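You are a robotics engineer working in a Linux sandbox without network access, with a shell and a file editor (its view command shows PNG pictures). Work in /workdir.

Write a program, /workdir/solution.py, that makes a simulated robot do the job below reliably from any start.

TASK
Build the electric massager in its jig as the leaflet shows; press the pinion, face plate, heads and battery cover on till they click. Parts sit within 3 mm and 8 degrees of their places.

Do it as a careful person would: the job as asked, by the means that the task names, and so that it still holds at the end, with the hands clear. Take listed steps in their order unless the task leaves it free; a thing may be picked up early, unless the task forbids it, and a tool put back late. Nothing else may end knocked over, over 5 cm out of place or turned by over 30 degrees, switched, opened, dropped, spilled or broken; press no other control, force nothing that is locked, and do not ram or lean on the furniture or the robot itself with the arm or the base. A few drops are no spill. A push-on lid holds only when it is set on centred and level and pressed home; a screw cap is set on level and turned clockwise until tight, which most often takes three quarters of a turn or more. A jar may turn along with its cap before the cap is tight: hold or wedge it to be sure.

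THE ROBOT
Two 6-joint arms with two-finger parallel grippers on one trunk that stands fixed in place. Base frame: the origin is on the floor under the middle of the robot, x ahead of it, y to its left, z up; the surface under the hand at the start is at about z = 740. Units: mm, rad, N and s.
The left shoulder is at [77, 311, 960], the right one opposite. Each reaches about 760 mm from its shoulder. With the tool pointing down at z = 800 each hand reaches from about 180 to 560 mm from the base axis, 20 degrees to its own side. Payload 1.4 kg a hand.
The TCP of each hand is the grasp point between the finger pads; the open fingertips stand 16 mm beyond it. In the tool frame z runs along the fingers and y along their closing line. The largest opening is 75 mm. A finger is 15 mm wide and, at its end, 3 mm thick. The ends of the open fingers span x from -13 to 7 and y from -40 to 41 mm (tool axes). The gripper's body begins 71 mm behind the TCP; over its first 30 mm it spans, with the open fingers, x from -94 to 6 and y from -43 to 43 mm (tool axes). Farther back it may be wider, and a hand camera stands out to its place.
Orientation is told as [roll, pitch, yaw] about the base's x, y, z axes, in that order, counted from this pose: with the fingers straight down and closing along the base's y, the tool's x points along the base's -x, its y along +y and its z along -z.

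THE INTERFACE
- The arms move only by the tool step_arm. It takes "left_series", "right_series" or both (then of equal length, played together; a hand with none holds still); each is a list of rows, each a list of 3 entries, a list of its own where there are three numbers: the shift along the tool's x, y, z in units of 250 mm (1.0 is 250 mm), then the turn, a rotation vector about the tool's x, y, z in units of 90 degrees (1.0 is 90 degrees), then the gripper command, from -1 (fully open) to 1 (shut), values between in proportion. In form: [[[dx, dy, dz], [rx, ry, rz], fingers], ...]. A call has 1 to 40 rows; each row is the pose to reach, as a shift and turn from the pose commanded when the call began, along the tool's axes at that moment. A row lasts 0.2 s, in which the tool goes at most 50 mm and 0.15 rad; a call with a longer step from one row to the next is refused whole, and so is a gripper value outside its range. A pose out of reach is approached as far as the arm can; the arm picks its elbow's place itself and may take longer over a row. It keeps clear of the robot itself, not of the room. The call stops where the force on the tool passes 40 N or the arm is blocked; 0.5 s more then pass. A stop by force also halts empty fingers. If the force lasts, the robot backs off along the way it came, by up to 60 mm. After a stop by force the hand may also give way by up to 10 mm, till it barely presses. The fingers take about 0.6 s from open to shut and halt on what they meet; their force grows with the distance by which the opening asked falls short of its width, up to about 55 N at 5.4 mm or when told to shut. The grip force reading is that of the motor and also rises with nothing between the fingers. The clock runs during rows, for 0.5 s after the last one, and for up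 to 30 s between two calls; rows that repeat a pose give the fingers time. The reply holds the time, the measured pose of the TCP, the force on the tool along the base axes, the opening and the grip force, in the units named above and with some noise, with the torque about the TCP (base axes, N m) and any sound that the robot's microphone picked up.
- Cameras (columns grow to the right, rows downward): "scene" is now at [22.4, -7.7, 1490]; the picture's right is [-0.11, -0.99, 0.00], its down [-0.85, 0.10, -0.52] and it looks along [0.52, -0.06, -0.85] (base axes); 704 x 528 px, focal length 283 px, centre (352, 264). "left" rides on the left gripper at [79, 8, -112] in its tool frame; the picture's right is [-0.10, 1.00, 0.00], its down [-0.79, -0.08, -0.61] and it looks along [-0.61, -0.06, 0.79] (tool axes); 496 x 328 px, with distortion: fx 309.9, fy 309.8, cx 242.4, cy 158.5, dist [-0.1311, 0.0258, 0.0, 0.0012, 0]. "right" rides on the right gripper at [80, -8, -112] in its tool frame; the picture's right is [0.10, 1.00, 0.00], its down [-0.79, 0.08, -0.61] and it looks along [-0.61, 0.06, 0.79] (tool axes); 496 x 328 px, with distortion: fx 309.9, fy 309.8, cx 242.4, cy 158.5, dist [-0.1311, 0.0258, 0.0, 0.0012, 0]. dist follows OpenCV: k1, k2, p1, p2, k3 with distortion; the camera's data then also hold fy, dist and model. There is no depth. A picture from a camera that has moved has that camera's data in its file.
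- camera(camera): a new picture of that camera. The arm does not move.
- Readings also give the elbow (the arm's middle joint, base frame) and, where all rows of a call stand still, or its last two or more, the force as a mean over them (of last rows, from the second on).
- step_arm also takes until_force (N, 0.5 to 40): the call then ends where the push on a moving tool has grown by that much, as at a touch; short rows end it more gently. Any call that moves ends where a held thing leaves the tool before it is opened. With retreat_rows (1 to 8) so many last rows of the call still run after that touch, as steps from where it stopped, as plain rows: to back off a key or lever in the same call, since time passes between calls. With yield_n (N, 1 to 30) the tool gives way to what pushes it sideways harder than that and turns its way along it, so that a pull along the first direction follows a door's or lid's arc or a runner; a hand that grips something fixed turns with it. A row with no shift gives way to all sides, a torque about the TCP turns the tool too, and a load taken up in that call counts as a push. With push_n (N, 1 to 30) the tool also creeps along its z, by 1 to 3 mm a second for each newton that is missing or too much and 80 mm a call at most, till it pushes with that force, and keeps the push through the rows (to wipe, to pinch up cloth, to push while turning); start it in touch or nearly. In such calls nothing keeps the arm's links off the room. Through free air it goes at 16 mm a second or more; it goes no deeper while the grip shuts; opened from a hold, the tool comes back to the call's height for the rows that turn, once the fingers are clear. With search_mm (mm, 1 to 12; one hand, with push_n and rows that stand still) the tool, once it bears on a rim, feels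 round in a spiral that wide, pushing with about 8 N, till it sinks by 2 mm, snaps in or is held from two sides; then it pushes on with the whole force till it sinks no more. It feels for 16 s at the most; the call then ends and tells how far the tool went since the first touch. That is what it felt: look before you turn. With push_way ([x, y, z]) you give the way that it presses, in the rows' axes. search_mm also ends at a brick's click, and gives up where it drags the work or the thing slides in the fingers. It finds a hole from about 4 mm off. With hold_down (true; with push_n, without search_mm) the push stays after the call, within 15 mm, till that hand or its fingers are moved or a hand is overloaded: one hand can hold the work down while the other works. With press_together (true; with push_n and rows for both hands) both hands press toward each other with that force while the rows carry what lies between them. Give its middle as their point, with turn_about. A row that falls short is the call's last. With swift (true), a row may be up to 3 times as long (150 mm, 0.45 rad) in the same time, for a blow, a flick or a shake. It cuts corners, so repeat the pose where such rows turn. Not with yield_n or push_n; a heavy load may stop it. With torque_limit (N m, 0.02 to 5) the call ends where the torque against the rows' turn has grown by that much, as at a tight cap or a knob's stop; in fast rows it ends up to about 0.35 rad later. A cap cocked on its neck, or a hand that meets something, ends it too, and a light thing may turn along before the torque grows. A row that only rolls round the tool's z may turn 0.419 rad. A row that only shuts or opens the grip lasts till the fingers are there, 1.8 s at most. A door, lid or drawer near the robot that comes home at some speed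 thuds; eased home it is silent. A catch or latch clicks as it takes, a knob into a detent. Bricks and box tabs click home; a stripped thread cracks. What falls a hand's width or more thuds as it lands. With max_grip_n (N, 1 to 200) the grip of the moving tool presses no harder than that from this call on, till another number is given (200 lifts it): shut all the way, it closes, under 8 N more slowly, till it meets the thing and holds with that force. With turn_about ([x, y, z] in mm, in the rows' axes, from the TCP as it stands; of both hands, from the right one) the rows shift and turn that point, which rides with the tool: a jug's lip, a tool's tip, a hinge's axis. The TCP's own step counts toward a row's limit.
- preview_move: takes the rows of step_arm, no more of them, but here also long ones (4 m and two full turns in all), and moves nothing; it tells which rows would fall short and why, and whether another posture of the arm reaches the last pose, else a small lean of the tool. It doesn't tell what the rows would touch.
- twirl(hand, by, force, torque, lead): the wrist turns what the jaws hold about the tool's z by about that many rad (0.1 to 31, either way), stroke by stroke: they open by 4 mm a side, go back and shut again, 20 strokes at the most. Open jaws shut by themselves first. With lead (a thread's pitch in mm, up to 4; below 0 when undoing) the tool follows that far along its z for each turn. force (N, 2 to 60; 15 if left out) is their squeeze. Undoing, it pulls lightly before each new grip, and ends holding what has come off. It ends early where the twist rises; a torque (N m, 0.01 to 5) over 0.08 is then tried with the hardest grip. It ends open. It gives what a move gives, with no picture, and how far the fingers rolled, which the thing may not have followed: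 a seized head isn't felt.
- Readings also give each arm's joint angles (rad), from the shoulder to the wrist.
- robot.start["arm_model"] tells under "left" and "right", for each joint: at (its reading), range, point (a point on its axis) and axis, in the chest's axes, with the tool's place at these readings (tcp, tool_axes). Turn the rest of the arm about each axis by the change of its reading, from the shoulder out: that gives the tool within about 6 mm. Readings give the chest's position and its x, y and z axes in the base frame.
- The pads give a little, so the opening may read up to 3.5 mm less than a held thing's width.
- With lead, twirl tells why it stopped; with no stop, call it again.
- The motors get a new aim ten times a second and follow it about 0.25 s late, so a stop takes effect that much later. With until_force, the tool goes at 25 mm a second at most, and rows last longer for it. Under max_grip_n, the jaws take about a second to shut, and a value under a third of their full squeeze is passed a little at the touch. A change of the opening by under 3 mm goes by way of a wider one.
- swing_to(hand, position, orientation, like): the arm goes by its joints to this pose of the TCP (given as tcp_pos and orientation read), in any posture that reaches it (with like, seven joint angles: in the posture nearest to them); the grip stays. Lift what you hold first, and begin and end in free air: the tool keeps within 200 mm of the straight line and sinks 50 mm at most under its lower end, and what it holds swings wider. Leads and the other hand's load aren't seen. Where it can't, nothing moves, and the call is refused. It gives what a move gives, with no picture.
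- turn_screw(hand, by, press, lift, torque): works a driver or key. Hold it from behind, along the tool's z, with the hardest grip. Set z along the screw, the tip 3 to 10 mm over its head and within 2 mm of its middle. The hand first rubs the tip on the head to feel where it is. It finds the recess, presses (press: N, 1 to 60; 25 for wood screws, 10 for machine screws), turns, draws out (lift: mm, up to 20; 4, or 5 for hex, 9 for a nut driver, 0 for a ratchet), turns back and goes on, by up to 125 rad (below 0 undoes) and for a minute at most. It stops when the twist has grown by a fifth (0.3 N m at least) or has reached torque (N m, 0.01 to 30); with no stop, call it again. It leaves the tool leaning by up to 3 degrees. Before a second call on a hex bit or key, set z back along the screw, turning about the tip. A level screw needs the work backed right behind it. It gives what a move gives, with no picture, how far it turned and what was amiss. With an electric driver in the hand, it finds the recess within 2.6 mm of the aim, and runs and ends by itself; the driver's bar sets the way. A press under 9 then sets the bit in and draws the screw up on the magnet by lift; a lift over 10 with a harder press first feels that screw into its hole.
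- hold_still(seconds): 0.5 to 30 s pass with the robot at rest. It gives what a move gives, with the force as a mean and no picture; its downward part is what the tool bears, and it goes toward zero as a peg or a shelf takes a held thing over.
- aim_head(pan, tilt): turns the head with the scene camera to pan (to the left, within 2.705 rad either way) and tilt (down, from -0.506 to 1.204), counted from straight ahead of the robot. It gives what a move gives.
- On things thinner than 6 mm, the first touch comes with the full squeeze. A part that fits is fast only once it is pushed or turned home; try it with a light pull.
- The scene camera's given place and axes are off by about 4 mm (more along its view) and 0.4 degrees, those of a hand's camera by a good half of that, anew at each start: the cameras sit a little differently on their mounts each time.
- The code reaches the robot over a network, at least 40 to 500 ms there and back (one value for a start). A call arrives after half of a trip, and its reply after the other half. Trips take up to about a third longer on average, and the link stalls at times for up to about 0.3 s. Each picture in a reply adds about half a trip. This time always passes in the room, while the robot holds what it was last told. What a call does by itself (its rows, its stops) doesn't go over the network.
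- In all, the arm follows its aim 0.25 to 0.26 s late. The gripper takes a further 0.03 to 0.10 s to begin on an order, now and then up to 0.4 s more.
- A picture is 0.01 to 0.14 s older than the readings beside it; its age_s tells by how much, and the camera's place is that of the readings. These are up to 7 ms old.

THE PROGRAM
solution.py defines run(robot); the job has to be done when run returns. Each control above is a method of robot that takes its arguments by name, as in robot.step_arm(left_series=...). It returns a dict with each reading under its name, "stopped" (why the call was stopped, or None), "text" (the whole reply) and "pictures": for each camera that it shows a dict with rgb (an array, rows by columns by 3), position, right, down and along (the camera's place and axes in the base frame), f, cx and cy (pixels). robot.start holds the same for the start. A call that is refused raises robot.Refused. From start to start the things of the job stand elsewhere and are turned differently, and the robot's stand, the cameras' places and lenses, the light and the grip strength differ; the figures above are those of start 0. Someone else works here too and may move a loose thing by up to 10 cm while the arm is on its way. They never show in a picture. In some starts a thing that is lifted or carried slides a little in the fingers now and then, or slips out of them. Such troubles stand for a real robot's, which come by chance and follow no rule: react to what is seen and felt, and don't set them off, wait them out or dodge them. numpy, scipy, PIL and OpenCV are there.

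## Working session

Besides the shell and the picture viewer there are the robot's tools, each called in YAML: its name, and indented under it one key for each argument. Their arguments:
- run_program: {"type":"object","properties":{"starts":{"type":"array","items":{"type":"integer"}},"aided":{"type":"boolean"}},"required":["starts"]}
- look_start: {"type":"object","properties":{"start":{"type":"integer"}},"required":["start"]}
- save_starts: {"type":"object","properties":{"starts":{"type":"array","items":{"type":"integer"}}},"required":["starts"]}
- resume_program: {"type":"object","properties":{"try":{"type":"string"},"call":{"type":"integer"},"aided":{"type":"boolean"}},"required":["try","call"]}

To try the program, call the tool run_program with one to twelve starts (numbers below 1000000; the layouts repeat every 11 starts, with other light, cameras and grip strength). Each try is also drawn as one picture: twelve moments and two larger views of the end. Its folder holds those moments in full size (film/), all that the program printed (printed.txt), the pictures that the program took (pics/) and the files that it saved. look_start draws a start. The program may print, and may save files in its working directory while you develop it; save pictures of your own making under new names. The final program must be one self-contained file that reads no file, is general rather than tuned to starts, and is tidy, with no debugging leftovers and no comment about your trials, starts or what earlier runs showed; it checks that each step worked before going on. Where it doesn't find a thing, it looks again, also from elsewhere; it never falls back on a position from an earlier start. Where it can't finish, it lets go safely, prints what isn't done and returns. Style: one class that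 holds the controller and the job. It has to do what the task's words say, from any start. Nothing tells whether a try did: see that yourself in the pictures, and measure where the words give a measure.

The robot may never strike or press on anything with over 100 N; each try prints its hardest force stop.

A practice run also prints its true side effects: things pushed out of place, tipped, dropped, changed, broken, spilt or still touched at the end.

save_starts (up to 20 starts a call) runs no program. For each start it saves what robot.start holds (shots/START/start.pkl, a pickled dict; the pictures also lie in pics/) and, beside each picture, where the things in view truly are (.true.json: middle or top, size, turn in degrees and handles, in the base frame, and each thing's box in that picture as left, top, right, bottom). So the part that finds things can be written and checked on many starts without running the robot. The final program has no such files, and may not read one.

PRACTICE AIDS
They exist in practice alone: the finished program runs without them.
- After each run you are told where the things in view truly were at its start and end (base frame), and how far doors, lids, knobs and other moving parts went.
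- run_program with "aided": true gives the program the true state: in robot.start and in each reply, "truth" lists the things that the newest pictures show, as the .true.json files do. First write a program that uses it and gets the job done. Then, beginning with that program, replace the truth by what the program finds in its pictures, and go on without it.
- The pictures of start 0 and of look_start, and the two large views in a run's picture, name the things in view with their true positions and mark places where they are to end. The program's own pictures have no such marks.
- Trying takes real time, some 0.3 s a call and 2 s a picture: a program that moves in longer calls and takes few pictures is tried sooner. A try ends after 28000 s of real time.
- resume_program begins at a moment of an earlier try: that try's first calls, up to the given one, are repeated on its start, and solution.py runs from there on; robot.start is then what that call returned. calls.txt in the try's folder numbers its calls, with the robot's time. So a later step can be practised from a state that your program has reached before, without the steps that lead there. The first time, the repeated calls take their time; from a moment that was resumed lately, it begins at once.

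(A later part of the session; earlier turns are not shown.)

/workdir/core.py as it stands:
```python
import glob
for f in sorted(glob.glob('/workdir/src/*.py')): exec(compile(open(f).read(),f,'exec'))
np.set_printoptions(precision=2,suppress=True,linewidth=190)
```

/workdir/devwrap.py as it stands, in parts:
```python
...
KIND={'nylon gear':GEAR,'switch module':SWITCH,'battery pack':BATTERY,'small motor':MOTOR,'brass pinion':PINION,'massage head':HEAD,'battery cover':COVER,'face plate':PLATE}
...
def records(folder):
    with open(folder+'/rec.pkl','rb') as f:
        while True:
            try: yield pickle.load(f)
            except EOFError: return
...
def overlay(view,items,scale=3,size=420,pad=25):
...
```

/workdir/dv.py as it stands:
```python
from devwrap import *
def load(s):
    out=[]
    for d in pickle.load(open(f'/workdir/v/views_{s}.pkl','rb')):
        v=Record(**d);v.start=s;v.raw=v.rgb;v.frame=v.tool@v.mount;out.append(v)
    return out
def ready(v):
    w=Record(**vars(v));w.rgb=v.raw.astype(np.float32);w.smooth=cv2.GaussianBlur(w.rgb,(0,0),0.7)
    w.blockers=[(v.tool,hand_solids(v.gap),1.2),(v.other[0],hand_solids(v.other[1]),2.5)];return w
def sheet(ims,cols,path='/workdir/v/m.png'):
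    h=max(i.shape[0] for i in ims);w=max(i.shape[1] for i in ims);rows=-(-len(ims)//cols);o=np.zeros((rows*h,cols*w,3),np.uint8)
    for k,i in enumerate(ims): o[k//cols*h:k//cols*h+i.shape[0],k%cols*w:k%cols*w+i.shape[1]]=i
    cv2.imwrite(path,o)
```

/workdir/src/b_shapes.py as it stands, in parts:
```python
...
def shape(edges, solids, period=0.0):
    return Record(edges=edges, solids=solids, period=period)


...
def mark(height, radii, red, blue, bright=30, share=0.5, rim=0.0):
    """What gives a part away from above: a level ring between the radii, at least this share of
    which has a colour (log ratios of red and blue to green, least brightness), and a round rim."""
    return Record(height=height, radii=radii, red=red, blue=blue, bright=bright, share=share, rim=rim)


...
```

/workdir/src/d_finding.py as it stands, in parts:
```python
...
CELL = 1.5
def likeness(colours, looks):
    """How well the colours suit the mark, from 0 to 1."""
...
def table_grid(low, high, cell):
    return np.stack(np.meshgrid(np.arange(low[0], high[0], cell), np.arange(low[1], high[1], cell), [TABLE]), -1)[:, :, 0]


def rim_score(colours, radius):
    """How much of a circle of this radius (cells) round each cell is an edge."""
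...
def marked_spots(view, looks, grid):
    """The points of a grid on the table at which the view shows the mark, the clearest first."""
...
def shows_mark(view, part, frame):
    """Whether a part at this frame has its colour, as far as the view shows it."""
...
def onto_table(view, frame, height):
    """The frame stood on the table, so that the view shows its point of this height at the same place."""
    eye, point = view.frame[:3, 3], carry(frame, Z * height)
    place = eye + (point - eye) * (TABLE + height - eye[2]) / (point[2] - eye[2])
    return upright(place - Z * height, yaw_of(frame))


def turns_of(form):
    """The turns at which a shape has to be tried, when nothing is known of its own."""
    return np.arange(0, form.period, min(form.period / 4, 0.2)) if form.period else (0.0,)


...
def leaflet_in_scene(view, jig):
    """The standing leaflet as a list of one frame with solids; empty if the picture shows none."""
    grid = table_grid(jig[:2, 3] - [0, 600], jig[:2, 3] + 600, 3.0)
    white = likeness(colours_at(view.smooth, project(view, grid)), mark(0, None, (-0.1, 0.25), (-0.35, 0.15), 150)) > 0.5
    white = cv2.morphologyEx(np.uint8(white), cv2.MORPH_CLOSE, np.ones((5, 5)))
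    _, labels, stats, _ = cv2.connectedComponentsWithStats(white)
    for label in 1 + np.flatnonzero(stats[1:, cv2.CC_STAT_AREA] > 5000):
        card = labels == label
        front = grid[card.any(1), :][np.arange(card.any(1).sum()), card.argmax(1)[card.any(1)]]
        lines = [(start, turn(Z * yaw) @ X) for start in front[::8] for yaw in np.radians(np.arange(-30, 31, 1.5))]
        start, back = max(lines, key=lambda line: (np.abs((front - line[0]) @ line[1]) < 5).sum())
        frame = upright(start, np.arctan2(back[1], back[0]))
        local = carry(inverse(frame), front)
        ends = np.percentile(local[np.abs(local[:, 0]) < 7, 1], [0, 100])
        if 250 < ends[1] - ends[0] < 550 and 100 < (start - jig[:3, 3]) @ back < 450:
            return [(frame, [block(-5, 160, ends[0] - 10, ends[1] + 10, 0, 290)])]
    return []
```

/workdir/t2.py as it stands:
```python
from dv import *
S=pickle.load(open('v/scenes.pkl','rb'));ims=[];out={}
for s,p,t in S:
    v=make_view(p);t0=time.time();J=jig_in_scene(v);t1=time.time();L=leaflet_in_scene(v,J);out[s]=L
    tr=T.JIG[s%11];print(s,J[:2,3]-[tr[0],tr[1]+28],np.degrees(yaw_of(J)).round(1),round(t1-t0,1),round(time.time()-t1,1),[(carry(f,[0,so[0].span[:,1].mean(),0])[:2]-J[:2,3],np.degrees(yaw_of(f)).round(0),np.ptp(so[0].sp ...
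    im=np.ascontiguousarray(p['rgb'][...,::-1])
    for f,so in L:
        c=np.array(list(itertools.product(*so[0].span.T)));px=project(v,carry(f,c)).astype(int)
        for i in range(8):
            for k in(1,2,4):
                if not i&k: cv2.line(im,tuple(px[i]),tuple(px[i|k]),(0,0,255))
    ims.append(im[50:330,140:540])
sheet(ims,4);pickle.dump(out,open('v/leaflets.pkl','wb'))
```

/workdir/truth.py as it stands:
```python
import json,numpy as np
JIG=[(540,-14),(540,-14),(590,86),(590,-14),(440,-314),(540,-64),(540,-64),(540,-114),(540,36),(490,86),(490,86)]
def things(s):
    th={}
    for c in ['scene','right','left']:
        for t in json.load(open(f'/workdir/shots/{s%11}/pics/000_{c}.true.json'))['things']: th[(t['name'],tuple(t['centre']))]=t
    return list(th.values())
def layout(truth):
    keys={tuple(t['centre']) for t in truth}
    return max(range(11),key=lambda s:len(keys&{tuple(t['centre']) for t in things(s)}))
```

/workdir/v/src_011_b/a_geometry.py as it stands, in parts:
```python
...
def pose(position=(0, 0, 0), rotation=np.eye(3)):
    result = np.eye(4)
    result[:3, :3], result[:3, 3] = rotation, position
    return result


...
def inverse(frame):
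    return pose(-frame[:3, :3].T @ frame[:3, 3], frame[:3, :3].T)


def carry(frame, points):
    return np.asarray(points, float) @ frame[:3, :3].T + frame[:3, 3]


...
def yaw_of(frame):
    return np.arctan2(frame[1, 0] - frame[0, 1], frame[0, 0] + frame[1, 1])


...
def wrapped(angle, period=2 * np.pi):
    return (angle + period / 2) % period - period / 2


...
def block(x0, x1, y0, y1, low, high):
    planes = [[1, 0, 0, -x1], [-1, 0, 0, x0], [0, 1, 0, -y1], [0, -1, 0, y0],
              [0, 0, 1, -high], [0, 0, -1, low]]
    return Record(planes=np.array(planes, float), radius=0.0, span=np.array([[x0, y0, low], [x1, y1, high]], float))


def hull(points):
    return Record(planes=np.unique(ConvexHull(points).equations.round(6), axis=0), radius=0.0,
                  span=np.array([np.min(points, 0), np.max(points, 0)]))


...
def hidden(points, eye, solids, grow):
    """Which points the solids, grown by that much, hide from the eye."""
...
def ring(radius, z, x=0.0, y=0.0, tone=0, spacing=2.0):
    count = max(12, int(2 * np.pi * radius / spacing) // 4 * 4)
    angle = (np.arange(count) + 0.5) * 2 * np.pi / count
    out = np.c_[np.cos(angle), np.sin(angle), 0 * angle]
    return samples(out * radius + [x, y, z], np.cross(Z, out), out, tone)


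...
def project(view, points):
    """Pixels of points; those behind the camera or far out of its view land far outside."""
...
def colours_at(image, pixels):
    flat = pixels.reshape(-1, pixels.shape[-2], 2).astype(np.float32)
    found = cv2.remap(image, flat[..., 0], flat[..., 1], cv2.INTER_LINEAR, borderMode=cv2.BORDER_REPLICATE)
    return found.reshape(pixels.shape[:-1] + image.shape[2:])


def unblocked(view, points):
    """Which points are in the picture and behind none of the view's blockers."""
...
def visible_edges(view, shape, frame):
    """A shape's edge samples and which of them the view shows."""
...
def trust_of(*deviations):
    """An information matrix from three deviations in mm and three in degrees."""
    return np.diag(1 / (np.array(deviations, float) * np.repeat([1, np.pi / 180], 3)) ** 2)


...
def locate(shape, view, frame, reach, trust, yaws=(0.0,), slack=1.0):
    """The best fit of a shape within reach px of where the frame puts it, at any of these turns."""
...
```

View /workdir/v/m.png

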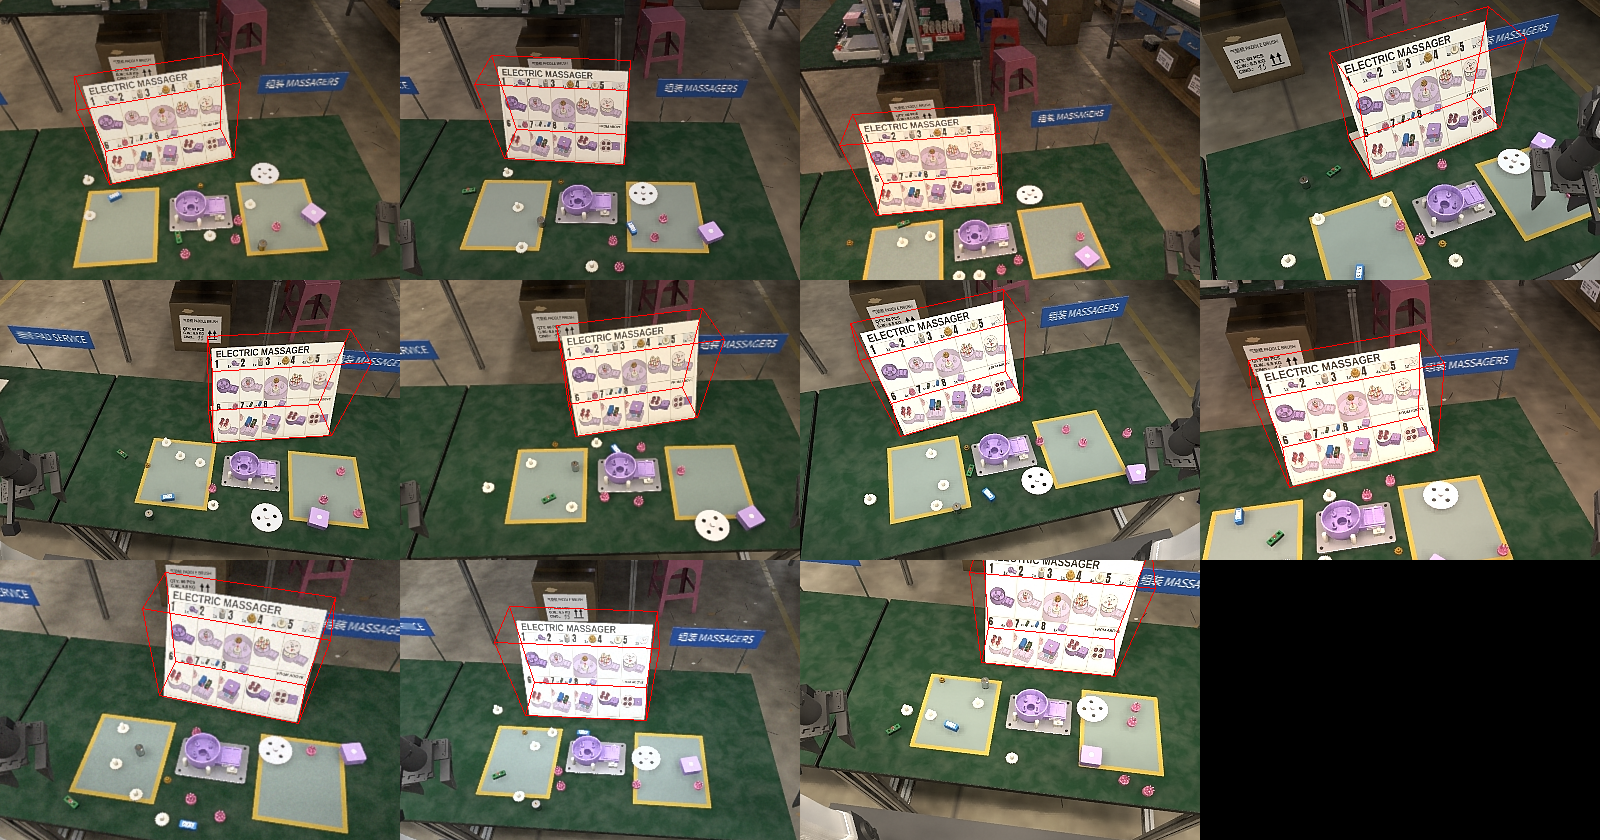

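```bash
cd /workdir && python3 - <<'E'
p='src/d_finding.py';s=open(p).read()
s=s.replace("""    white = likeness(colours_at(view.smooth, project(view, grid)), mark(0, None, (-0.1, 0.25), (-0.35, 0.15), 150)) > 0.5
""","""    paper = mark(0, None, (-0.1, 0.25), (-0.35, 0.15), 0.7 * np.percentile(view.smooth.max(-1), 99))
    white = likeness(colours_at(view.smooth, project(view, grid)), paper) > 0.5
""").replace("""            return [(frame, [block(-5, 160, ends[0] - 10, ends[1] + 10, 0, 290)])]""",
"""            corners = [(x, y, z) for x, z in ((-4, 0), (60, 290), (180, 290), (180, 0)) for y in ends + [-8, 8]]
            return [(frame, [hull(np.array(corners))])]""")
open(p,'w').write(s)
E
python3 t2.py | cut -c1-150 | tail -3
cat > t3.py <<'E'
from dv import *
import sys
LF=pickle.load(open('v/leaflets.pkl','rb'))
def cands(w,v):
    eye=w.frame[:3,3];grid=table_grid((max(180,eye[0]-450),eye[1]-450),(min(830,eye[0]+450),eye[1]+450),CELL)
    w.blockers+=[(v.jig,JIG.solids,3.0)]+[(f,so,3.0) for f,so in LF[v.start]]
    out=[]
    for part in PLAINEST_FIRST:
        sp=marked_spots(w,part.mark,grid)
        sp=sp[np.linalg.norm(sp-eye,axis=1)<480]
        n=0
        for spot in sp:
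            if n>=8: break
            if not unblocked(w,spot[None]+Z*part.mark.height)[0]: continue
            n+=1
            d=np.linalg.norm(spot-eye)
            f=locate(part.shape,w,pose(spot),(8 if part.symmetry==np.pi else 3.5)*310/d,trust_of(6,6,2,.5,.5,8),turns_of(part.shape) if part.symmetry else (0.,))
            e,seen=visible_edges(w,part.shape,f.frame);own=(~hidden(e[:,:3],carry(inverse(f.frame),eye),part.shape.solids,-.35)).sum()
            fr=onto_table(w,f.frame,part.height/2)
            tr=[(np.linalg.norm(np.array(t['centre'][:2])-fr[:2,3]),t) for t in v.truth if KIND.get(t['name']) is part]
            err,t=min(tr,key=lambda a:a[0]) if tr else (999,None)
            out.append(dict(s=v.start,n=v.n,part=part.name,match=f.match,share=seen.sum()/own,err=err,d=d,dz=f.frame[2,3]-740,mark=shows_mark(w,part,f.frame),frame=f.frame,rank=n,
                 yaw=np.degrees(wrapped(yaw_of(fr)-np.radians(t['yaw']),part.symmetry)) if t and part.symmetry else 0))
            if err<14: w.blockers.append((f.frame,part.shape.solids,2.0))
    return out
res=[];miss=[];t0=time.time();nv=0
for s in map(int,sys.argv[1:]):
    for v in load(s):
        if v.caller!='search' or v.seated: continue
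        w=ready(v);w0=ready(v);c=cands(w,v);res+=c;nv+=1
        w0.blockers+=[(v.jig,JIG.solids,3.0)]
        for t in v.truth:
            P=KIND.get(t['name'])
            if P:
                p=np.array([*t['centre'][:2],740.]);pts=p+ring(P.radius*.8,P.mark.height)[:,:3]
                if np.linalg.norm(p-w.frame[:3,3])<470 and unblocked(w0,pts).all() and not any(k['part']==P.name and np.linalg.norm(k['frame'][:2,3]-p[:2])<16 for k in c): miss.append((s,v.n,P.name,int(np.linalg.norm(p-w.frame[:3,3]))))
print(nv,(time.time()-t0)/nv,'missed',miss);pickle.dump(res,open(f'v/cands_{sys.argv[1]}.pkl','wb'))
E
(OMP_NUM_THREADS=1 python3 t3.py 12 13 14 15 16 17 & OMP_NUM_THREADS=1 python3 t3.py 18 19 20 21 22; wait)
cat > t4.py <<'E'
from dv import *
R=sum((pickle.load(open(f'v/cands_{k}.pkl','rb')) for k in(12,18)),[])
for P in PLAINEST_FIRST:
    r=[k for k in R if k['part']==P.name];g=[k for k in r if k['err']<14];b=[k for k in r if k['err']>=14]
    gs=[k for k in g if k['share']>.7]
    print(P.name,len(g),len(gs),'match',np.percentile([k['match'] for k in gs],[0,5,50]),'err',np.percentile([k['err'] for k in gs],[50,100]),'yaw',np.percentile([abs(k['yaw']) for k in gs],[50,90,100]),'nomark',sum(not k['mark'] for k in gs),'rank',max(k['rank'] for k in g),'| false',len(b),[(k['s'],k['n'],round(k['match'],2),round(k['share'],1)) for k in sorted(b,key=lambda k:-k['match']) if k['mark'] and k['share']>.6][:5])
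E
python3 t4.py | sed 's/np.float64//g'
```

```text
20 [-1.52 -4.22] -0.1 1.6 0.0 [(array([198.36, -44.41]), np.float64(-6.0), np.float64(438.0))]
21 [-7.28 -4.25] -0.4 0.6 0.0 [(array([174. ,  25.5]), np.float64(0.0), np.float64(433.0))]
22 [-4.35  5.38] 0.1 0.6 0.0 [(array([186. , -40.5]), np.float64(0.0), np.float64(433.0))]
39 1.8364327626350598 missed []
40 1.8535226941108705 missed []
battery cover 11 11 match [0.7  0.71 0.85] err [3.33 9.78] yaw [0.25 0.86 1.12] nomark 0 rank 1 | false 3 [(21, 34, 0.42, (0.6)), (17, 34, 0.35, (0.9)), (21, 43, 0.27, (0.7))]
face plate 19 13 match [0.63 0.63 0.72] err [3.68 7.47] yaw [1.25 2.93 3.23] nomark 0 rank 1 | false 117 [(19, 32, 0.23, (0.9)), (18, 34, 0.22, (0.9)), (16, 34, 0.21, (0.8)), (17, 34, 0.21, (0.9)), (22, 34, 0.2, (0.9))]
head 75 68 match [0.48 0.58 0.71] err [3.1 6.7] yaw [0. 0. 0.] nomark 0 rank 4 | false 0 []
battery 19 14 match [0.54 0.59 0.78] err [2.99 5.74] yaw [0.44 1.33 2.05] nomark 0 rank 1 | false 3 [(21, 48, 0.28, (1.0))]
gear 75 65 match [0.59 0.62 0.75] err [2.98 7.85] yaw [0. 0. 0.] nomark 0 rank 4 | false 308 [(20, 37, 0.37, (1.0)), (13, 45, 0.37, (0.9)), (17, 32, 0.37, (0.8)), (17, 34, 0.35, (1.0)), (22, 34, 0.34, (1.0))]
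switch 15 15 match [0.67 0.69 0.78] err [2.96 6.77] yaw [0.26 0.63 1.11] nomark 0 rank 2 | false 123 [(12, 32, 0.39, (0.7)), (12, 32, 0.39, (0.7)), (19, 34, 0.37, (1.0)), (16, 32, 0.35, (0.6)), (21, 56, 0.35, (0.6))]
pinion 17 17 match [0.57 0.58 0.7 ] err [2.46 4.83] yaw [0. 0. 0.] nomark 0 rank 1 | false 228 [(12, 32, 0.36, (1.0)), (19, 34, 0.33, (1.0)), (21, 56, 0.33, (1.0)), (13, 30, 0.32, (1.0)), (13, 39, 0.32, (1.0))]
motor 21 18 match [0.48 0.49 0.57] err [3.05 5.29] yaw [0. 0. 0.] nomark 0 rank 8 | false 568 [(21, 30, 0.54, (0.6)), (13, 41, 0.49, (0.8)), (20, 30, 0.48, (0.6)), (21, 45, 0.47, (1.0)), (21, 45, 0.45, (1.0))]
```

```bash
cd /workdir && cat > t5.py <<'E'
from dv import *
R=sum((pickle.load(open(f'v/cands_{k}.pkl','rb')) for k in(12,18)),[])
b=sorted([k for k in R if k['part']=='motor' and k['err']>=14 and k['share']>.5 and k['mark']],key=lambda k:-k['match'])[:14]
g=sorted([k for k in R if k['part']=='motor' and k['err']<14],key=lambda k:k['match'])[:7]
ims=[]
for k in b+g:
    v=[v for v in load(k['s']) if v.n==k['n']][0];im=np.ascontiguousarray(overlay(ready(v),[(MOTOR.shape,k['frame'])],5,200,18));cv2.putText(im,f"{k['match']:.2f} r{k['rank']} dz{k['dz']:.1f} {k['share']:.1f}",(2,12),0,.45,(0,255,255));ims.append(im)
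sheet(ims,7)
E
python3 t5.py
```

```text
(no output)
```

View /workdir/v/m.png

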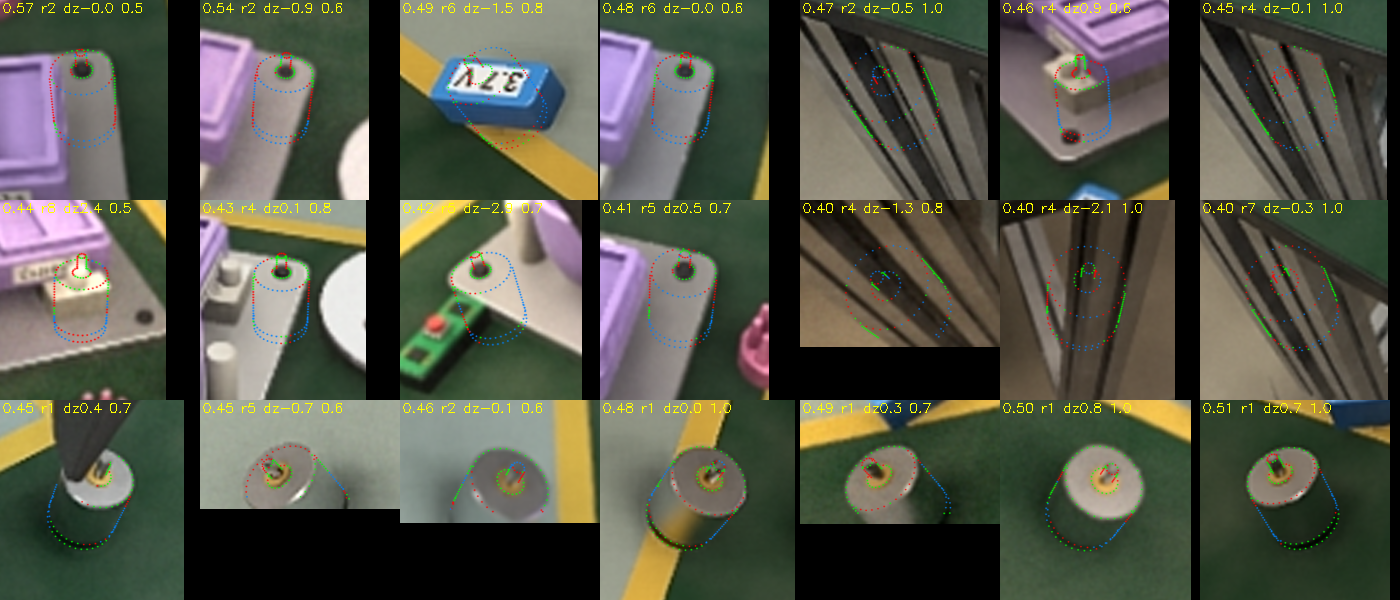

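```bash
cd /workdir && cat > t6.py <<'E'
from dv import *
R=sum((pickle.load(open(f'v/cands_{k}.pkl','rb')) for k in(12,18)),[])
V={}
def collar(w,f):
    c=[np.log(colours_at(w.smooth,project(w,carry(f,ring(r,30)[:,:3])))+8) for r in(3.2,7.5)]
    return np.median(c[0][:,0]-c[0][:,2])-np.median(c[1][:,0]-c[1][:,2])
g=[];b=[]
for s in range(12,23):
    V={v.n:v for v in load(s)}
    for k in R:
        if k['s']==s and k['part']=='motor' and k['match']>.33: (g if k['err']<14 else b).append((round(float(collar(ready(V[k['n']]),k['frame'])),2),int(k['d']),round(k['match'],2),k['rank']))
print(sorted(g));print(sorted(b)[-8:])
# rim scores of the true ones
for P in(MOTOR,PINION,GEAR,PLATE):
    sc=[]
    for s in range(12,23):
        V={v.n:v for v in load(s)}
        for k in R:
            if k['s']==s and k['part']==P.name and k['err']<14 and k['share']>.75:
                w=ready(V[k['n']]);c=onto_table(w,k['frame'],P.mark.height)[:2,3];grid=table_grid(c-60,c+60,CELL);r=rim_score(colours_at(w.smooth,project(w,grid+Z*P.mark.height)),P.mark.rim/CELL);sc.append(r[38:43,38:43].max())
    print(P.name,np.sort(sc)[:8])
E
python3 t6.py
```

```text
[(0.2, 470, 0.76, 3), (0.22, 455, 0.73, 1), (0.22, 473, 0.68, 1), (0.25, 447, 0.65, 1), (0.27, 388, 0.55, 1), (0.27, 397, 0.52, 8), (0.29, 464, 0.68, 1), (0.31, 343, 0.62, 1), (0.35, 385, 0.68, 1), (0.38, 335, 0.59, 1), (0.38, 356, 0.62, 1), (0.39, 347, 0.51, 2), (0.42, 352, 0.45, 5), (0.43, 351, 0.56, 1), (0.46, 377, 0.51, 1), (0.49, 311, 0.45, 1), (0.49, 323, 0.46, 2), (0.49, 353, 0.51, 1), (0.5, 287, 0.5, 1), (0.5, 353, 0.49, 1), (0.58, 299, 0.48, 1)]
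[(0.05, 354, 0.45, 3), (0.06, 352, 0.49, 4), (0.06, 475, 0.33, 2), (0.06, 475, 0.37, 3), (0.09, 352, 0.38, 4), (0.11, 450, 0.34, 1), (0.12, 369, 0.38, 8), (0.17, 371, 0.49, 6)]
motor [0.5  0.71 0.72 0.72 0.73 0.75 0.75 0.77]
pinion [0.68 0.7  0.72 0.73 0.74 0.74 0.74 0.77]
gear [0.78 0.82 0.82 0.82 0.82 0.82 0.83 0.83]
face plate [0.76 0.81 0.86 0.87 0.88 0.92 0.97 0.97]
```

```bash
cd /workdir && cat solution.py; for r in 013 014 015; do echo == $r; tail -n 25 runs/${r}_start13/trace.txt | cut -c1-170; done; python3 - <<'E'
from devwrap import *
import glob,collections
c=collections.Counter()
for f in glob.glob('runs/011_*'):
    for n,k,r in records(f):
        if r.get('heard'): c[(n,str(r['heard']))]+=1
print(c)
E
```

```text
import sys;sys.path.insert(0,'/workdir')
from devwrap import *
def run(robot):
    st=pickle.load(open('/workdir/v/state.pkl','rb'));r=Recorder(robot);now=robot.start;r.start=st['start']
    b=Aided(r);b.jig=st['jig']
    for a,d in zip(b.arms,st['arms']): vars(a).update(d)
    b.things=[Record(part=[p for p in LEAFLET_ORDER if p.name==n][0],frame=f,seat=s,relays=0) for n,f,s in st['things']]
    nr=b.note_reply
    def note(reply):
        nr(reply)
        if 'heard' in reply: print('HEARD',r.n,reply['heard'],reply['left_contact_force'])
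    b.note_reply=note
    arm=b.arms[0];b.set_gap(arm,0)
    for name,p in (('knob',(0,0,74.6)),('rim',(0,-40,63.4)),('h1',(-18,-18,88)),('h2',(18,-18,88))):
        axes=leaning(0,0.6);g=pose(carry(b.jig,p)-axes@FINGER_APEX,axes)
        b.glide(arm,raised(g,110-p[2]))
        for k in range(2):
            v=b.look(arm);h=b.sight_jig(v,12,1.0);print(h and (round(h.match,2),difference(h.frame,b.jig)[:3]));h and b.place_view(v,b.jig@inverse(h.frame)@v.tool)
            off=v.tool@inverse(b.tool(arm));b.descend(arm,inverse(off)@raised(g,12 if k==0 else 2))
        out=[]
        for k in range(5):
            b.bear_down(arm,8);out.append((difference(off@b.tool(arm),g)[:3].round(1).tolist(),b.reply['left_contact_force'][2]))
        print(name,r.n,out[0],out[-1]);b.relax(arm);b.glide(arm,raised(b.tool(arm),45))
== 013
== 014
== 015
Counter({('step_arm', 'snap'): 51, ('step_arm', 'pop'): 3})tail: cannot open 'runs/013_start13/trace.txt' for reading: No such file or directory
tail: cannot open 'runs/014_start13/trace.txt' for reading: No such file or directory
tail: cannot open 'runs/015_start13/trace.txt' for reading: No such file or directory
```

```bash
cd /workdir && cat an12.py; python3 an12.py 'runs/011_*' | cut -c1-260 | head -150
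```

```text
import sys,re,glob
out={}
for d in sorted(glob.glob(sys.argv[1])):
    cur=None
    for l in open(d+'/trace.txt'):
        w=l.replace('[',' ').replace(']',' ').split()
        if w[2]=='PLAN':
            cur=[d[-2:]+':'];out.setdefault(w[3]+(w[4] if w[4]=='cover' else ''),[]).append(cur)
        elif w[2] in('lowered','urged','home','pushed'):
            cur.append(f"{w[2][0]}{float(w[5]):.1f}/{float(w[11]):.0f}{'*' if 'snap' in l else ''}")
        elif w[2]=='rests': cur.append(f"R({float(w[4]):.0f},{float(w[5]):.0f},{float(w[6]):.1f})m{w[10][1:]}")
for k,v in out.items():
    print('==',k);print(' | '.join(' '.join(c[:9]+(['..']+c[-3:] if len(c)>12 else c[9:])) for c in v if len(c)>1))
== motor
12: l14.6/1 h-0.2/2 R(0,0,0.1)m.56 | 13: l13.6/1 h-0.8/2 R(1,-0,-0.2)m.65 | 14: l14.4/-1 h0.4/4 R(1,-1,-0.5)m.58 | 16: l13.7/0 h-0.4/3 R(1,0,-0.2)m.73 | 17: l13.1/1 h-0.3/3 R(1,-0,-0.4)m.51 | 18: l13.4/0 h-0.2/4 R(1,-1,-0.4)m.60 | 19: l15.4/1 h-0.4/3 R(1,-1,-0
== pinion
12: l1.2/-0 h-0.2/2 p-1.8/3* R(1,1,-0.3)m.55 | 13: l4.9/1 h-0.3/2 p-1.7/6* R(1,-0,-0.3)m.57 | 14: l6.1/3 h-2.0/4* R(1,-0,-0.6)m.52 | 16: l6.7/1 u4.7/1 h-2.3/3* R(1,-0,-0.6)m.52 | 17: l4.4/1 h-1.7/3 p-3.4/6* R(0,-0,-0.3)m.52 | 18: l1.9/0 h-1.4/2 p-2.9/4* R(1,-1
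== gear
12: l12.1/2 h-0.9/4 R(1,-0,-0.8)m.78 | 12: l11.9/2 h-2.0/3 R(1,1,-1.2)m.83 | 12: l11.0/1 h-2.0/3 R(0,-0,-0.5)m.71 | 12: l11.0/0 h-0.5/4 R(1,-0,-0.5)m.82 | 13: l12.2/2 h-1.5/4 R(2,-0,-1.2)m.86 | 13: l10.7/1 h-1.1/3 R(2,-1,-1.0)m.81 | 13: l10.3/1 h-1.4/3 R(2,-0,
== face
12: l6.0/0 h0.9/4 p-0.3/7* R(0,-0,-0.0)m.84 | 13: l6.3/1 h1.1/3 p0.3/8* R(-0,0,0.1)m.83 | 16: l6.1/0 h0.6/3 p-0.6/7* R(0,-0,-0.0)m.80 | 17: l7.4/0 h0.5/4* R(0,-0,0.0)m.81 | 18: l5.7/1 h0.5/4* R(-0,-0,0.1)m.81 | 19: l6.2/1 h1.6/3 p-0.2/5* R(-0,-0,-0.0)m.82 | 21
== head
12: l4.3/5 h1.8/6 p-1.6/8* | 12: l5.9/2 u5.4/2 l7.8/2 u6.9/6 l7.4/3 u6.8/4 l8.0/4 u8.2/5 .. u7.9/5 l5.9/3 u5.4/4 | 12: l24.1/11 u23.9/12 l23.3/12 u22.9/13 l22.8/9 u22.6/10 l23.2/12 u23.0/13 .. u23.1/13 l23.0/12 u22.8/12 | 13: l5.6/4 h3.2/6 p2.3/7 p-0.4/10* R(-
== switch
13: l3.9/3 u4.1/3 l4.9/3 u4.9/3 l4.6/2 u4.6/3 l5.2/2 u5.0/3 .. u0.1/3 h-0.1/4 R(0,0,0.9)m.61 | 17: l3.8/4 u3.5/5 l4.7/4 u4.4/3 l4.6/4 u0.6/3 h0.2/7 R(0,2,-0.3)m.73 | 18: l1.2/1 h-0.6/4 R(-0,-0,1.2)m.64 | 19: l4.3/2 u4.0/2 l4.3/1 u4.5/2 l3.7/2 u0.2/3 h0.1/4 R(-
== battery
13: l2.1/1 h-0.6/4 R(2,-0,-0.8)m.81 | 18: l0.1/1 h-0.1/4 R(0,0,-0.1)m.80 | 19: l3.2/2 u2.6/2 l0.2/1 h0.3/2 R(2,-0,-0.7)m.84 | 22: l2.8/3 h-0.9/4 R(2,-0,-0.6)m.84
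== batterycover
13: l4.7/3 u4.6/3 l4.2/3 u0.6/3* R(-1,-0,0.5)m.83 | 18: l1.5/2 h0.4/6* R(-0,0,1.0)m.84 | 19: l21.0/8 u20.3/9 l6.4/2 u6.1/4 l5.9/5 u5.7/6 l1.8/3 h0.5/5* R(-0,0,1.5)m.92 | 22: l23.8/13 u23.5/14 l16.9/10 u16.7/11 l16.8/11 u17.4/9 l13.8/9 u13.4/11 .. u13.4/10 l14.
```

```bash
cd /workdir && python3 an12.py 'runs/011_*' | grep -A1 '== head' | cut -c1-3000; cat runs/01[45]_start13/printed.txt | head -40; grep -n -A14 'PLAN head' runs/011_start12/trace.txt | sed -n 1,75p | cut -c1-150
```

```text
== head
12: l4.3/5 h1.8/6 p-1.6/8* | 12: l5.9/2 u5.4/2 l7.8/2 u6.9/6 l7.4/3 u6.8/4 l8.0/4 u8.2/5 .. u7.9/5 l5.9/3 u5.4/4 | 12: l24.1/11 u23.9/12 l23.3/12 u22.9/13 l22.8/9 u22.6/10 l23.2/12 u23.0/13 .. u23.1/13 l23.0/12 u22.8/12 | 13: l5.6/4 h3.2/6 p2.3/7 p-0.4/10* R(-0,0,0.2)m.75 | 13: l6.1/3 u4.6/6 h2.9/6 p1.7/8 p-1.2/9* R(-0,0,0.3)m.74 | 13: l5.3/3 h3.9/6 p2.2/8 p-1.0/12* R(0,-0,0.1)m.71 | 13: l6.0/2 u4.5/4 h2.8/6 p1.7/8 p-1.8/9* R(-0,1,0.1)m.62 | 16: l5.5/1 h4.0/5 p2.0/7 p-1.3/8* | 16: l5.1/3 h3.8/6 p2.4/8 p-1.2/9* R(0,0,-0.2)m.68 | 16: l5.7/2 u4.5/4 h2.6/7 p-0.2/8* R(0,0,-0.1)m.69 | 16: l5.8/3 u5.2/6 l7.0/4 u5.9/6 l9.2/6 u9.0/7 l6.7/3 u5.8/5 .. u9.1/6 l6.3/4 u5.7/4 | 17: l4.9/4 h1.9/7 p-0.5/7* R(0,0,1.1)m.72 | 17: l4.9/3 h2.9/6 p-1.0/7* R(-0,0,0.5)m.69 | 17: l5.2/3 h2.7/5 p-1.1/7* R(0,0,0.3)m.66 | 17: l6.1/3 u4.6/5 h2.6/7 p-1.4/8* R(0,0,0.0)m.58 | 18: l5.3/3 h3.2/6 p-1.1/7* R(0,0,0.3)m.76 | 18: l5.8/2 u4.7/3 h2.9/6 p1.3/9 p-1.6/12* R(-0,0,0.3)m.72 | 18: l5.2/2 h2.5/5 p-0.4/7* R(-0,0,1.2)m.67 | 18: l5.1/4 h2.8/7 p-0.1/8* R(0,-0,0.6)m.68 | 19: l5.2/2 h3.6/6 p2.6/6 p-0.8/9* R(0,-0,-0.4)m.65 | 19: l5.0/2 h3.9/6 p2.8/7 p-0.4/7* R(-0,0,0.6)m.72 | 19: l6.7/2 u5.3/2 l8.0/3 u7.9/3 l5.9/3 u5.0/5 h3.4/6 p2.7/8 p-0.8/10* R(0,-0,-0.2)m.63 | 19: l5.4/4 h3.8/5 p1.8/9 p-1.3/10* R(0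,-0,0.2)m.71 | 21: l4.8/4 h2.8/6 p0.5/6* R(0,-1,1.5)m.73 | 21: l5.5/3 h2.5/8 p-0.3/8* R(0,0,0.5)m.73 | 21: l6.1/4 u5.0/4 h1.1/8* R(-0,-0,1.5)m.69 | 21: l4.6/4 h3.6/5 p0.9/7 p-1.2/9* R(0,0,0.2)m.54 | 22: l5.5/3 h2.7/6 p-0.6/6* R(0,0,0.3)m.77 | 22: l6.1/2 u5.3/3 l8.7/4 u8.4/4 l7.5/2 u6.1/3 l8.7/5 u8.5/4 .. u8.3/5 l7.5/3 u7.5/6 | 22: l4.4/3 h2.9/7 p-0.0/6* R(-0,0,0.5)m.73 | 22: l5.9/2 u5.4/4 l8.6/6 u8.5/5 l6.8/2 u5.2/4 l8.5/3 u8.0/6 .. h3.2/6 p0.3/8* R(0,-0,0.4)m.68 | 22: l5.5/2 h3.7/6 p1.9/8 p-1.7/11* R(-0,1,0.2)m.64
Traceback (most recent call last):
  File "solution.py", line 18, in run
    v=b.look(arm);h=b.sight_jig(v,25,2.0);b.place_view(v,b.jig@inverse(h.frame)@v.tool)
                                                                       ^^^^^^^
AttributeError: 'NoneType' object has no attribute 'frame'
(0.76, array([1.5 , 2.04, 1.5 ]))
(0.7, array([-0.66, -0.3 ,  1.19]))
HEARD 7 snap [-2.2, 0.5, 3.5]
knob 11 ([0.8, -0.3, -1.3], 3.5) ([14.8, -2.4, -13.1], 7.2)
(0.69, array([ 0.48, -1.82,  1.15]))
(0.69, array([ 0.23, -1.46,  1.16]))
rim 23 ([0.3, -0.4, -0.9], 3.9) ([9.5, -2.9, -2.4], 8.3)
(0.75, array([1.43, 1.5 , 1.49]))
(0.71, array([ 0.07, -0.87,  1.12]))
h1 35 ([4.1, 0.2, 0.1], 3.8) ([16.5, -5.5, -8.6], 7.5)
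None
(0.83, array([ 0.41, -1.54,  1.09]))
h2 47 ([3.6, -1.0, 0.2], 3.7) ([18.4, -6.8, -12.4], 4.3)
110:177 t341 PLAN head True right 26 35.0 [1.0 1.0] [4.9 6.0] 2.8 [435.0 -111.0] [559.4 32.2] 
111-179 t347 sight 0.75 184 [-0.55 0.41 0.84 0.17 0.10 0.24] 
112-181 t350 sight 0.65 179 [-0.41 0.16 -0.60 0.04 0.09 0.19] 
113-181 t350 grasp miss [-1.9 -0.58 1.0 0.22 -0.13 0.22] 
114-182 t352 gripped 24.7 57.8 
115-184 t357 held 0.76 0.55 0.54 [0.16 0.32 -0.07 0.44 -0.28 0.58] [0.03 0.35 0.64 -0.13 -0.28 -0.57] 
116-184 t357 align [-0.15 -2.8 28.4 -0.28 -0.64 0.00] 
117-186 t360 held 0.74 0.56 0.54 [0.41 0.31 -0.11 0.38 -0.67 0.07] [0.05 0.41 0.75 -0.22 -0.32 -0.08] 
118-186 t360 align [-0.25 -0.10 12.7 0.14 -0.13 -0.00] 
119-187 t364 lowered [1.4 1.3 4.3 0.12 -0.15 0.14] [0.50 0.00 4.6]  
120-188 t366 home [1.2 1.7 1.8 0.21 -0.29 0.14] [-1.7 -1.7 6.4]  
121-189 t367 pushed [1.4 1.5 -1.6 0.35 -0.48 0.14] [-1.8 -1.7 8.2] snap 
122:193 t371 PLAN head True left 26 35.0 [1.0 1.0] [4.9 3.6] 2.7 [398.0 38.0] [559.7 -3.8] 
123-196 t383 sight 0.82 179 [-1.2 -3.2 1.0 -0.15 0.12 -0.00] 
124-198 t386 sight 0.64 173 [0.04 -0.22 -0.81 -0.04 0.02 0.36] 
125-198 t386 grasp miss [0.18 -0.92 0.79 -0.09 -0.13 -0.09] 
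126-199 t388 gripped 24.7 58.3 
127-201 t392 held 0.76 0.63 0.62 [-0.53 0.11 0.16 0.16 0.94 0.08] [-0.13 -0.12 -0.09 -0.00 0.18 -0.09] 
128-201 t392 align [0.47 -0.05 28.9 -0.77 -0.20 0.00] 
129-203 t395 held 0.72 0.59 0.60 [0.11 -0.03 -0.17 0.07 0.59 0.11] [0.19 -0.23 -0.12 -0.03 0.30 -0.10] 
130-203 t395 align [0.61 0.59 9.9 0.41 -0.01 -0.00] 
131-204 t399 lowered [1.3 -0.96 5.9 0.03 -0.51 0.25] [0.70 -0.50 1.7]  
132-205 t400 urged [1.6 -0.86 5.4 0.00 -0.63 0.25] [0.30 -0.40 2.4]  
133-206 t400 held 0.72 0.58 0.59 [0.20 -0.09 -0.15 -0.02 0.49 0.00] [0.28 -0.22 -0.19 -0.01 0.27 -0.00] 
134-206 t400 depth shift -3.6 
135-206 t400 align [-1.6 0.07 6.5 -0.12 -0.81 -0.00] 
136-207 t405 lowered [0.68 -1.2 7.8 0.03 -0.32 0.14] [-0.40 0.10 2.4]  
--
196:246 t471 PLAN head True right 26 35.0 [1.0 1.0] [4.9 3.6] 2.7 [499.0 -127.0] [559.7 -3.8] 
197-249 t482 sight 0.72 182 [1.1 1.2 0.12 0.22 0.10 0.87] 
198-251 t486 sight 0.65 175 [-0.19 -0.19 -0.45 0.05 0.09 -0.46] 
199-251 t486 grasp miss [-0.42 -0.01 2.0 0.05 -0.30 0.04] 
200-253 t489 sight 0.63 177 [-0.33 0.10 0.10 0.04 -0.01 -0.16] 
201-253 t489 grasp miss [-1.6 -0.82 -0.28 -0.13 0.13 -0.20] 
202-254 t490 gripped 24.7 57.5 
203-256 t496 held 0.72 0.59 0.59 [0.28 -0.02 -0.18 0.09 0.55 -0.01] [0.69 -0.19 0.32 0.19 0.35 0.01] 
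204-256 t496 align [1.1 1.0 29.1 0.24 -0.44 0.00] 
205-258 t500 held 0.72 0.58 0.58 [0.43 -0.02 -0.22 0.12 0.32 -0.05] [0.79 -0.20 0.36 0.23 0.38 0.08] 
206-258 t500 align [8.1 2.7 28.8 0.70 -2.6 0.00] 
207-260 t503 held 0.73 0.60 0.61 [0.24 0.01 -0.19 0.23 0.77 0.10] [0.63 -0.24 0.38 0.18 0.38 -0.08] 
208-260 t503 align [5.7 2.4 27.3 -0.13 -2.7 -0.00] 
209-262 t506 held 0.73 0.59 0.60 [0.05 -0.00 -0.11 0.19 0.85 -0.10] [0.63 -0.18 0.36 0.17 0.31 0.11] 
210-262 t506 align [3.6 2.2 26.3 0.15 -1.6 -0.00] 
--
263:298 t566 PLAN head True right 26 35.0 [1.0 1.0] [4.9 3.6] 2.7 [469.0 -239.0] [559.7 -3.8] 
264-300 t571 sight 0.65 185 [1.6 -2.4 -0.08 0.08 0.01 -0.43] 
265-302 t575 sight 0.58 181 [-0.42 2.7 -0.32 0.03 -0.03 0.38] 
266-302 t575 grasp miss [5.0 1.7 2.0 -0.57 -1.2 0.01] 
267-304 t578 sight 0.60 181 [-0.71 0.39 -0.18 0.08 0.06 0.08] 
268-304 t578 grasp miss [0.59 -0.50 2.2 -0.36 -0.37 -0.01] 
269-306 t581 sight 0.59 181 [0.29 0.07 0.08 0.08 0.06 0.24] 
270-306 t581 grasp miss [0.55 -0.03 2.3 0.01 -0.19 0.18] 
271-308 t584 sight 0.59 182 [-0.19 -0.06 0.11 0.01 -0.08 -0.85] 
272-308 t584 grasp miss [-1.4 -0.67 1.00 -0.04 -0.08 0.08] 
273-309 t586 gripped 24.7 58.1 
274-311 t591 SETBACK the housing isn't seen 
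275-312 t591 truth [[[559.0 33.0 818.0] 2] [[562.0 -1.0 818.0] 13] [[570.0 2.0 842.0] 21] [[568.0 1.0 867.0] 5]] [565.8 2.9 871.2] 
276-312 t591 RECOVER 24.7 24.7 
277-371 t713 FAILED head 
```

```bash
cd /workdir
ls src; sed -n 1,200p src/d_finding.py | head -30; grep -n "brim" src/*.py
```

```text
a_geometry.py
b_shapes.py
c_arm.py
d_finding.py
e_job.py


# ---------------------------------------------------------------- finding things on the table

TABLE = 740.0
CELL = 1.5


def likeness(colours, looks):
    """How well the colours suit the mark, from 0 to 1."""
    logs = np.log(colours + 8)
    result = np.clip((colours.max(-1) - looks.bright) / 20 + 0.5, 0, 1)
    for channel, (low, high) in ((0, looks.red), (2, looks.blue)):
        tint = logs[..., channel] - logs[..., 1]
        result = result * np.clip(np.minimum(tint - low, high - tint) / 0.08 + 0.5, 0, 1)
    return result


def table_grid(low, high, cell):
    return np.stack(np.meshgrid(np.arange(low[0], high[0], cell), np.arange(low[1], high[1], cell), [TABLE]), -1)[:, :, 0]


def rim_score(colours, radius):
    """How much of a circle of this radius (cells) round each cell is an edge."""
    slopes = [cv2.Scharr(colours, -1, *order) / 32 for order in ((1, 0), (0, 1))]
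    score = np.zeros(colours.shape[:2], np.float32)
    for angle in np.arange(10) * np.pi / 10:
        cos, sin = float(np.cos(angle)), float(np.sin(angle))
        across, along = (cv2.transform(cv2.multiply(slope, slope), np.full((1, 3), 1 / 3))
                         for slope in (cos * slopes[0] + sin * slopes[1], cos * slopes[1] - sin * slopes[0]))
src/e_job.py:483:        """Draws a flat thing that is too far to grip nearer, with the fingertips on its brim."""
src/e_job.py:484:        centre, (radius, height) = thing.frame[:3, 3], thing.part.brim
src/e_job.py:636:                if not plan and not part.brim:
```

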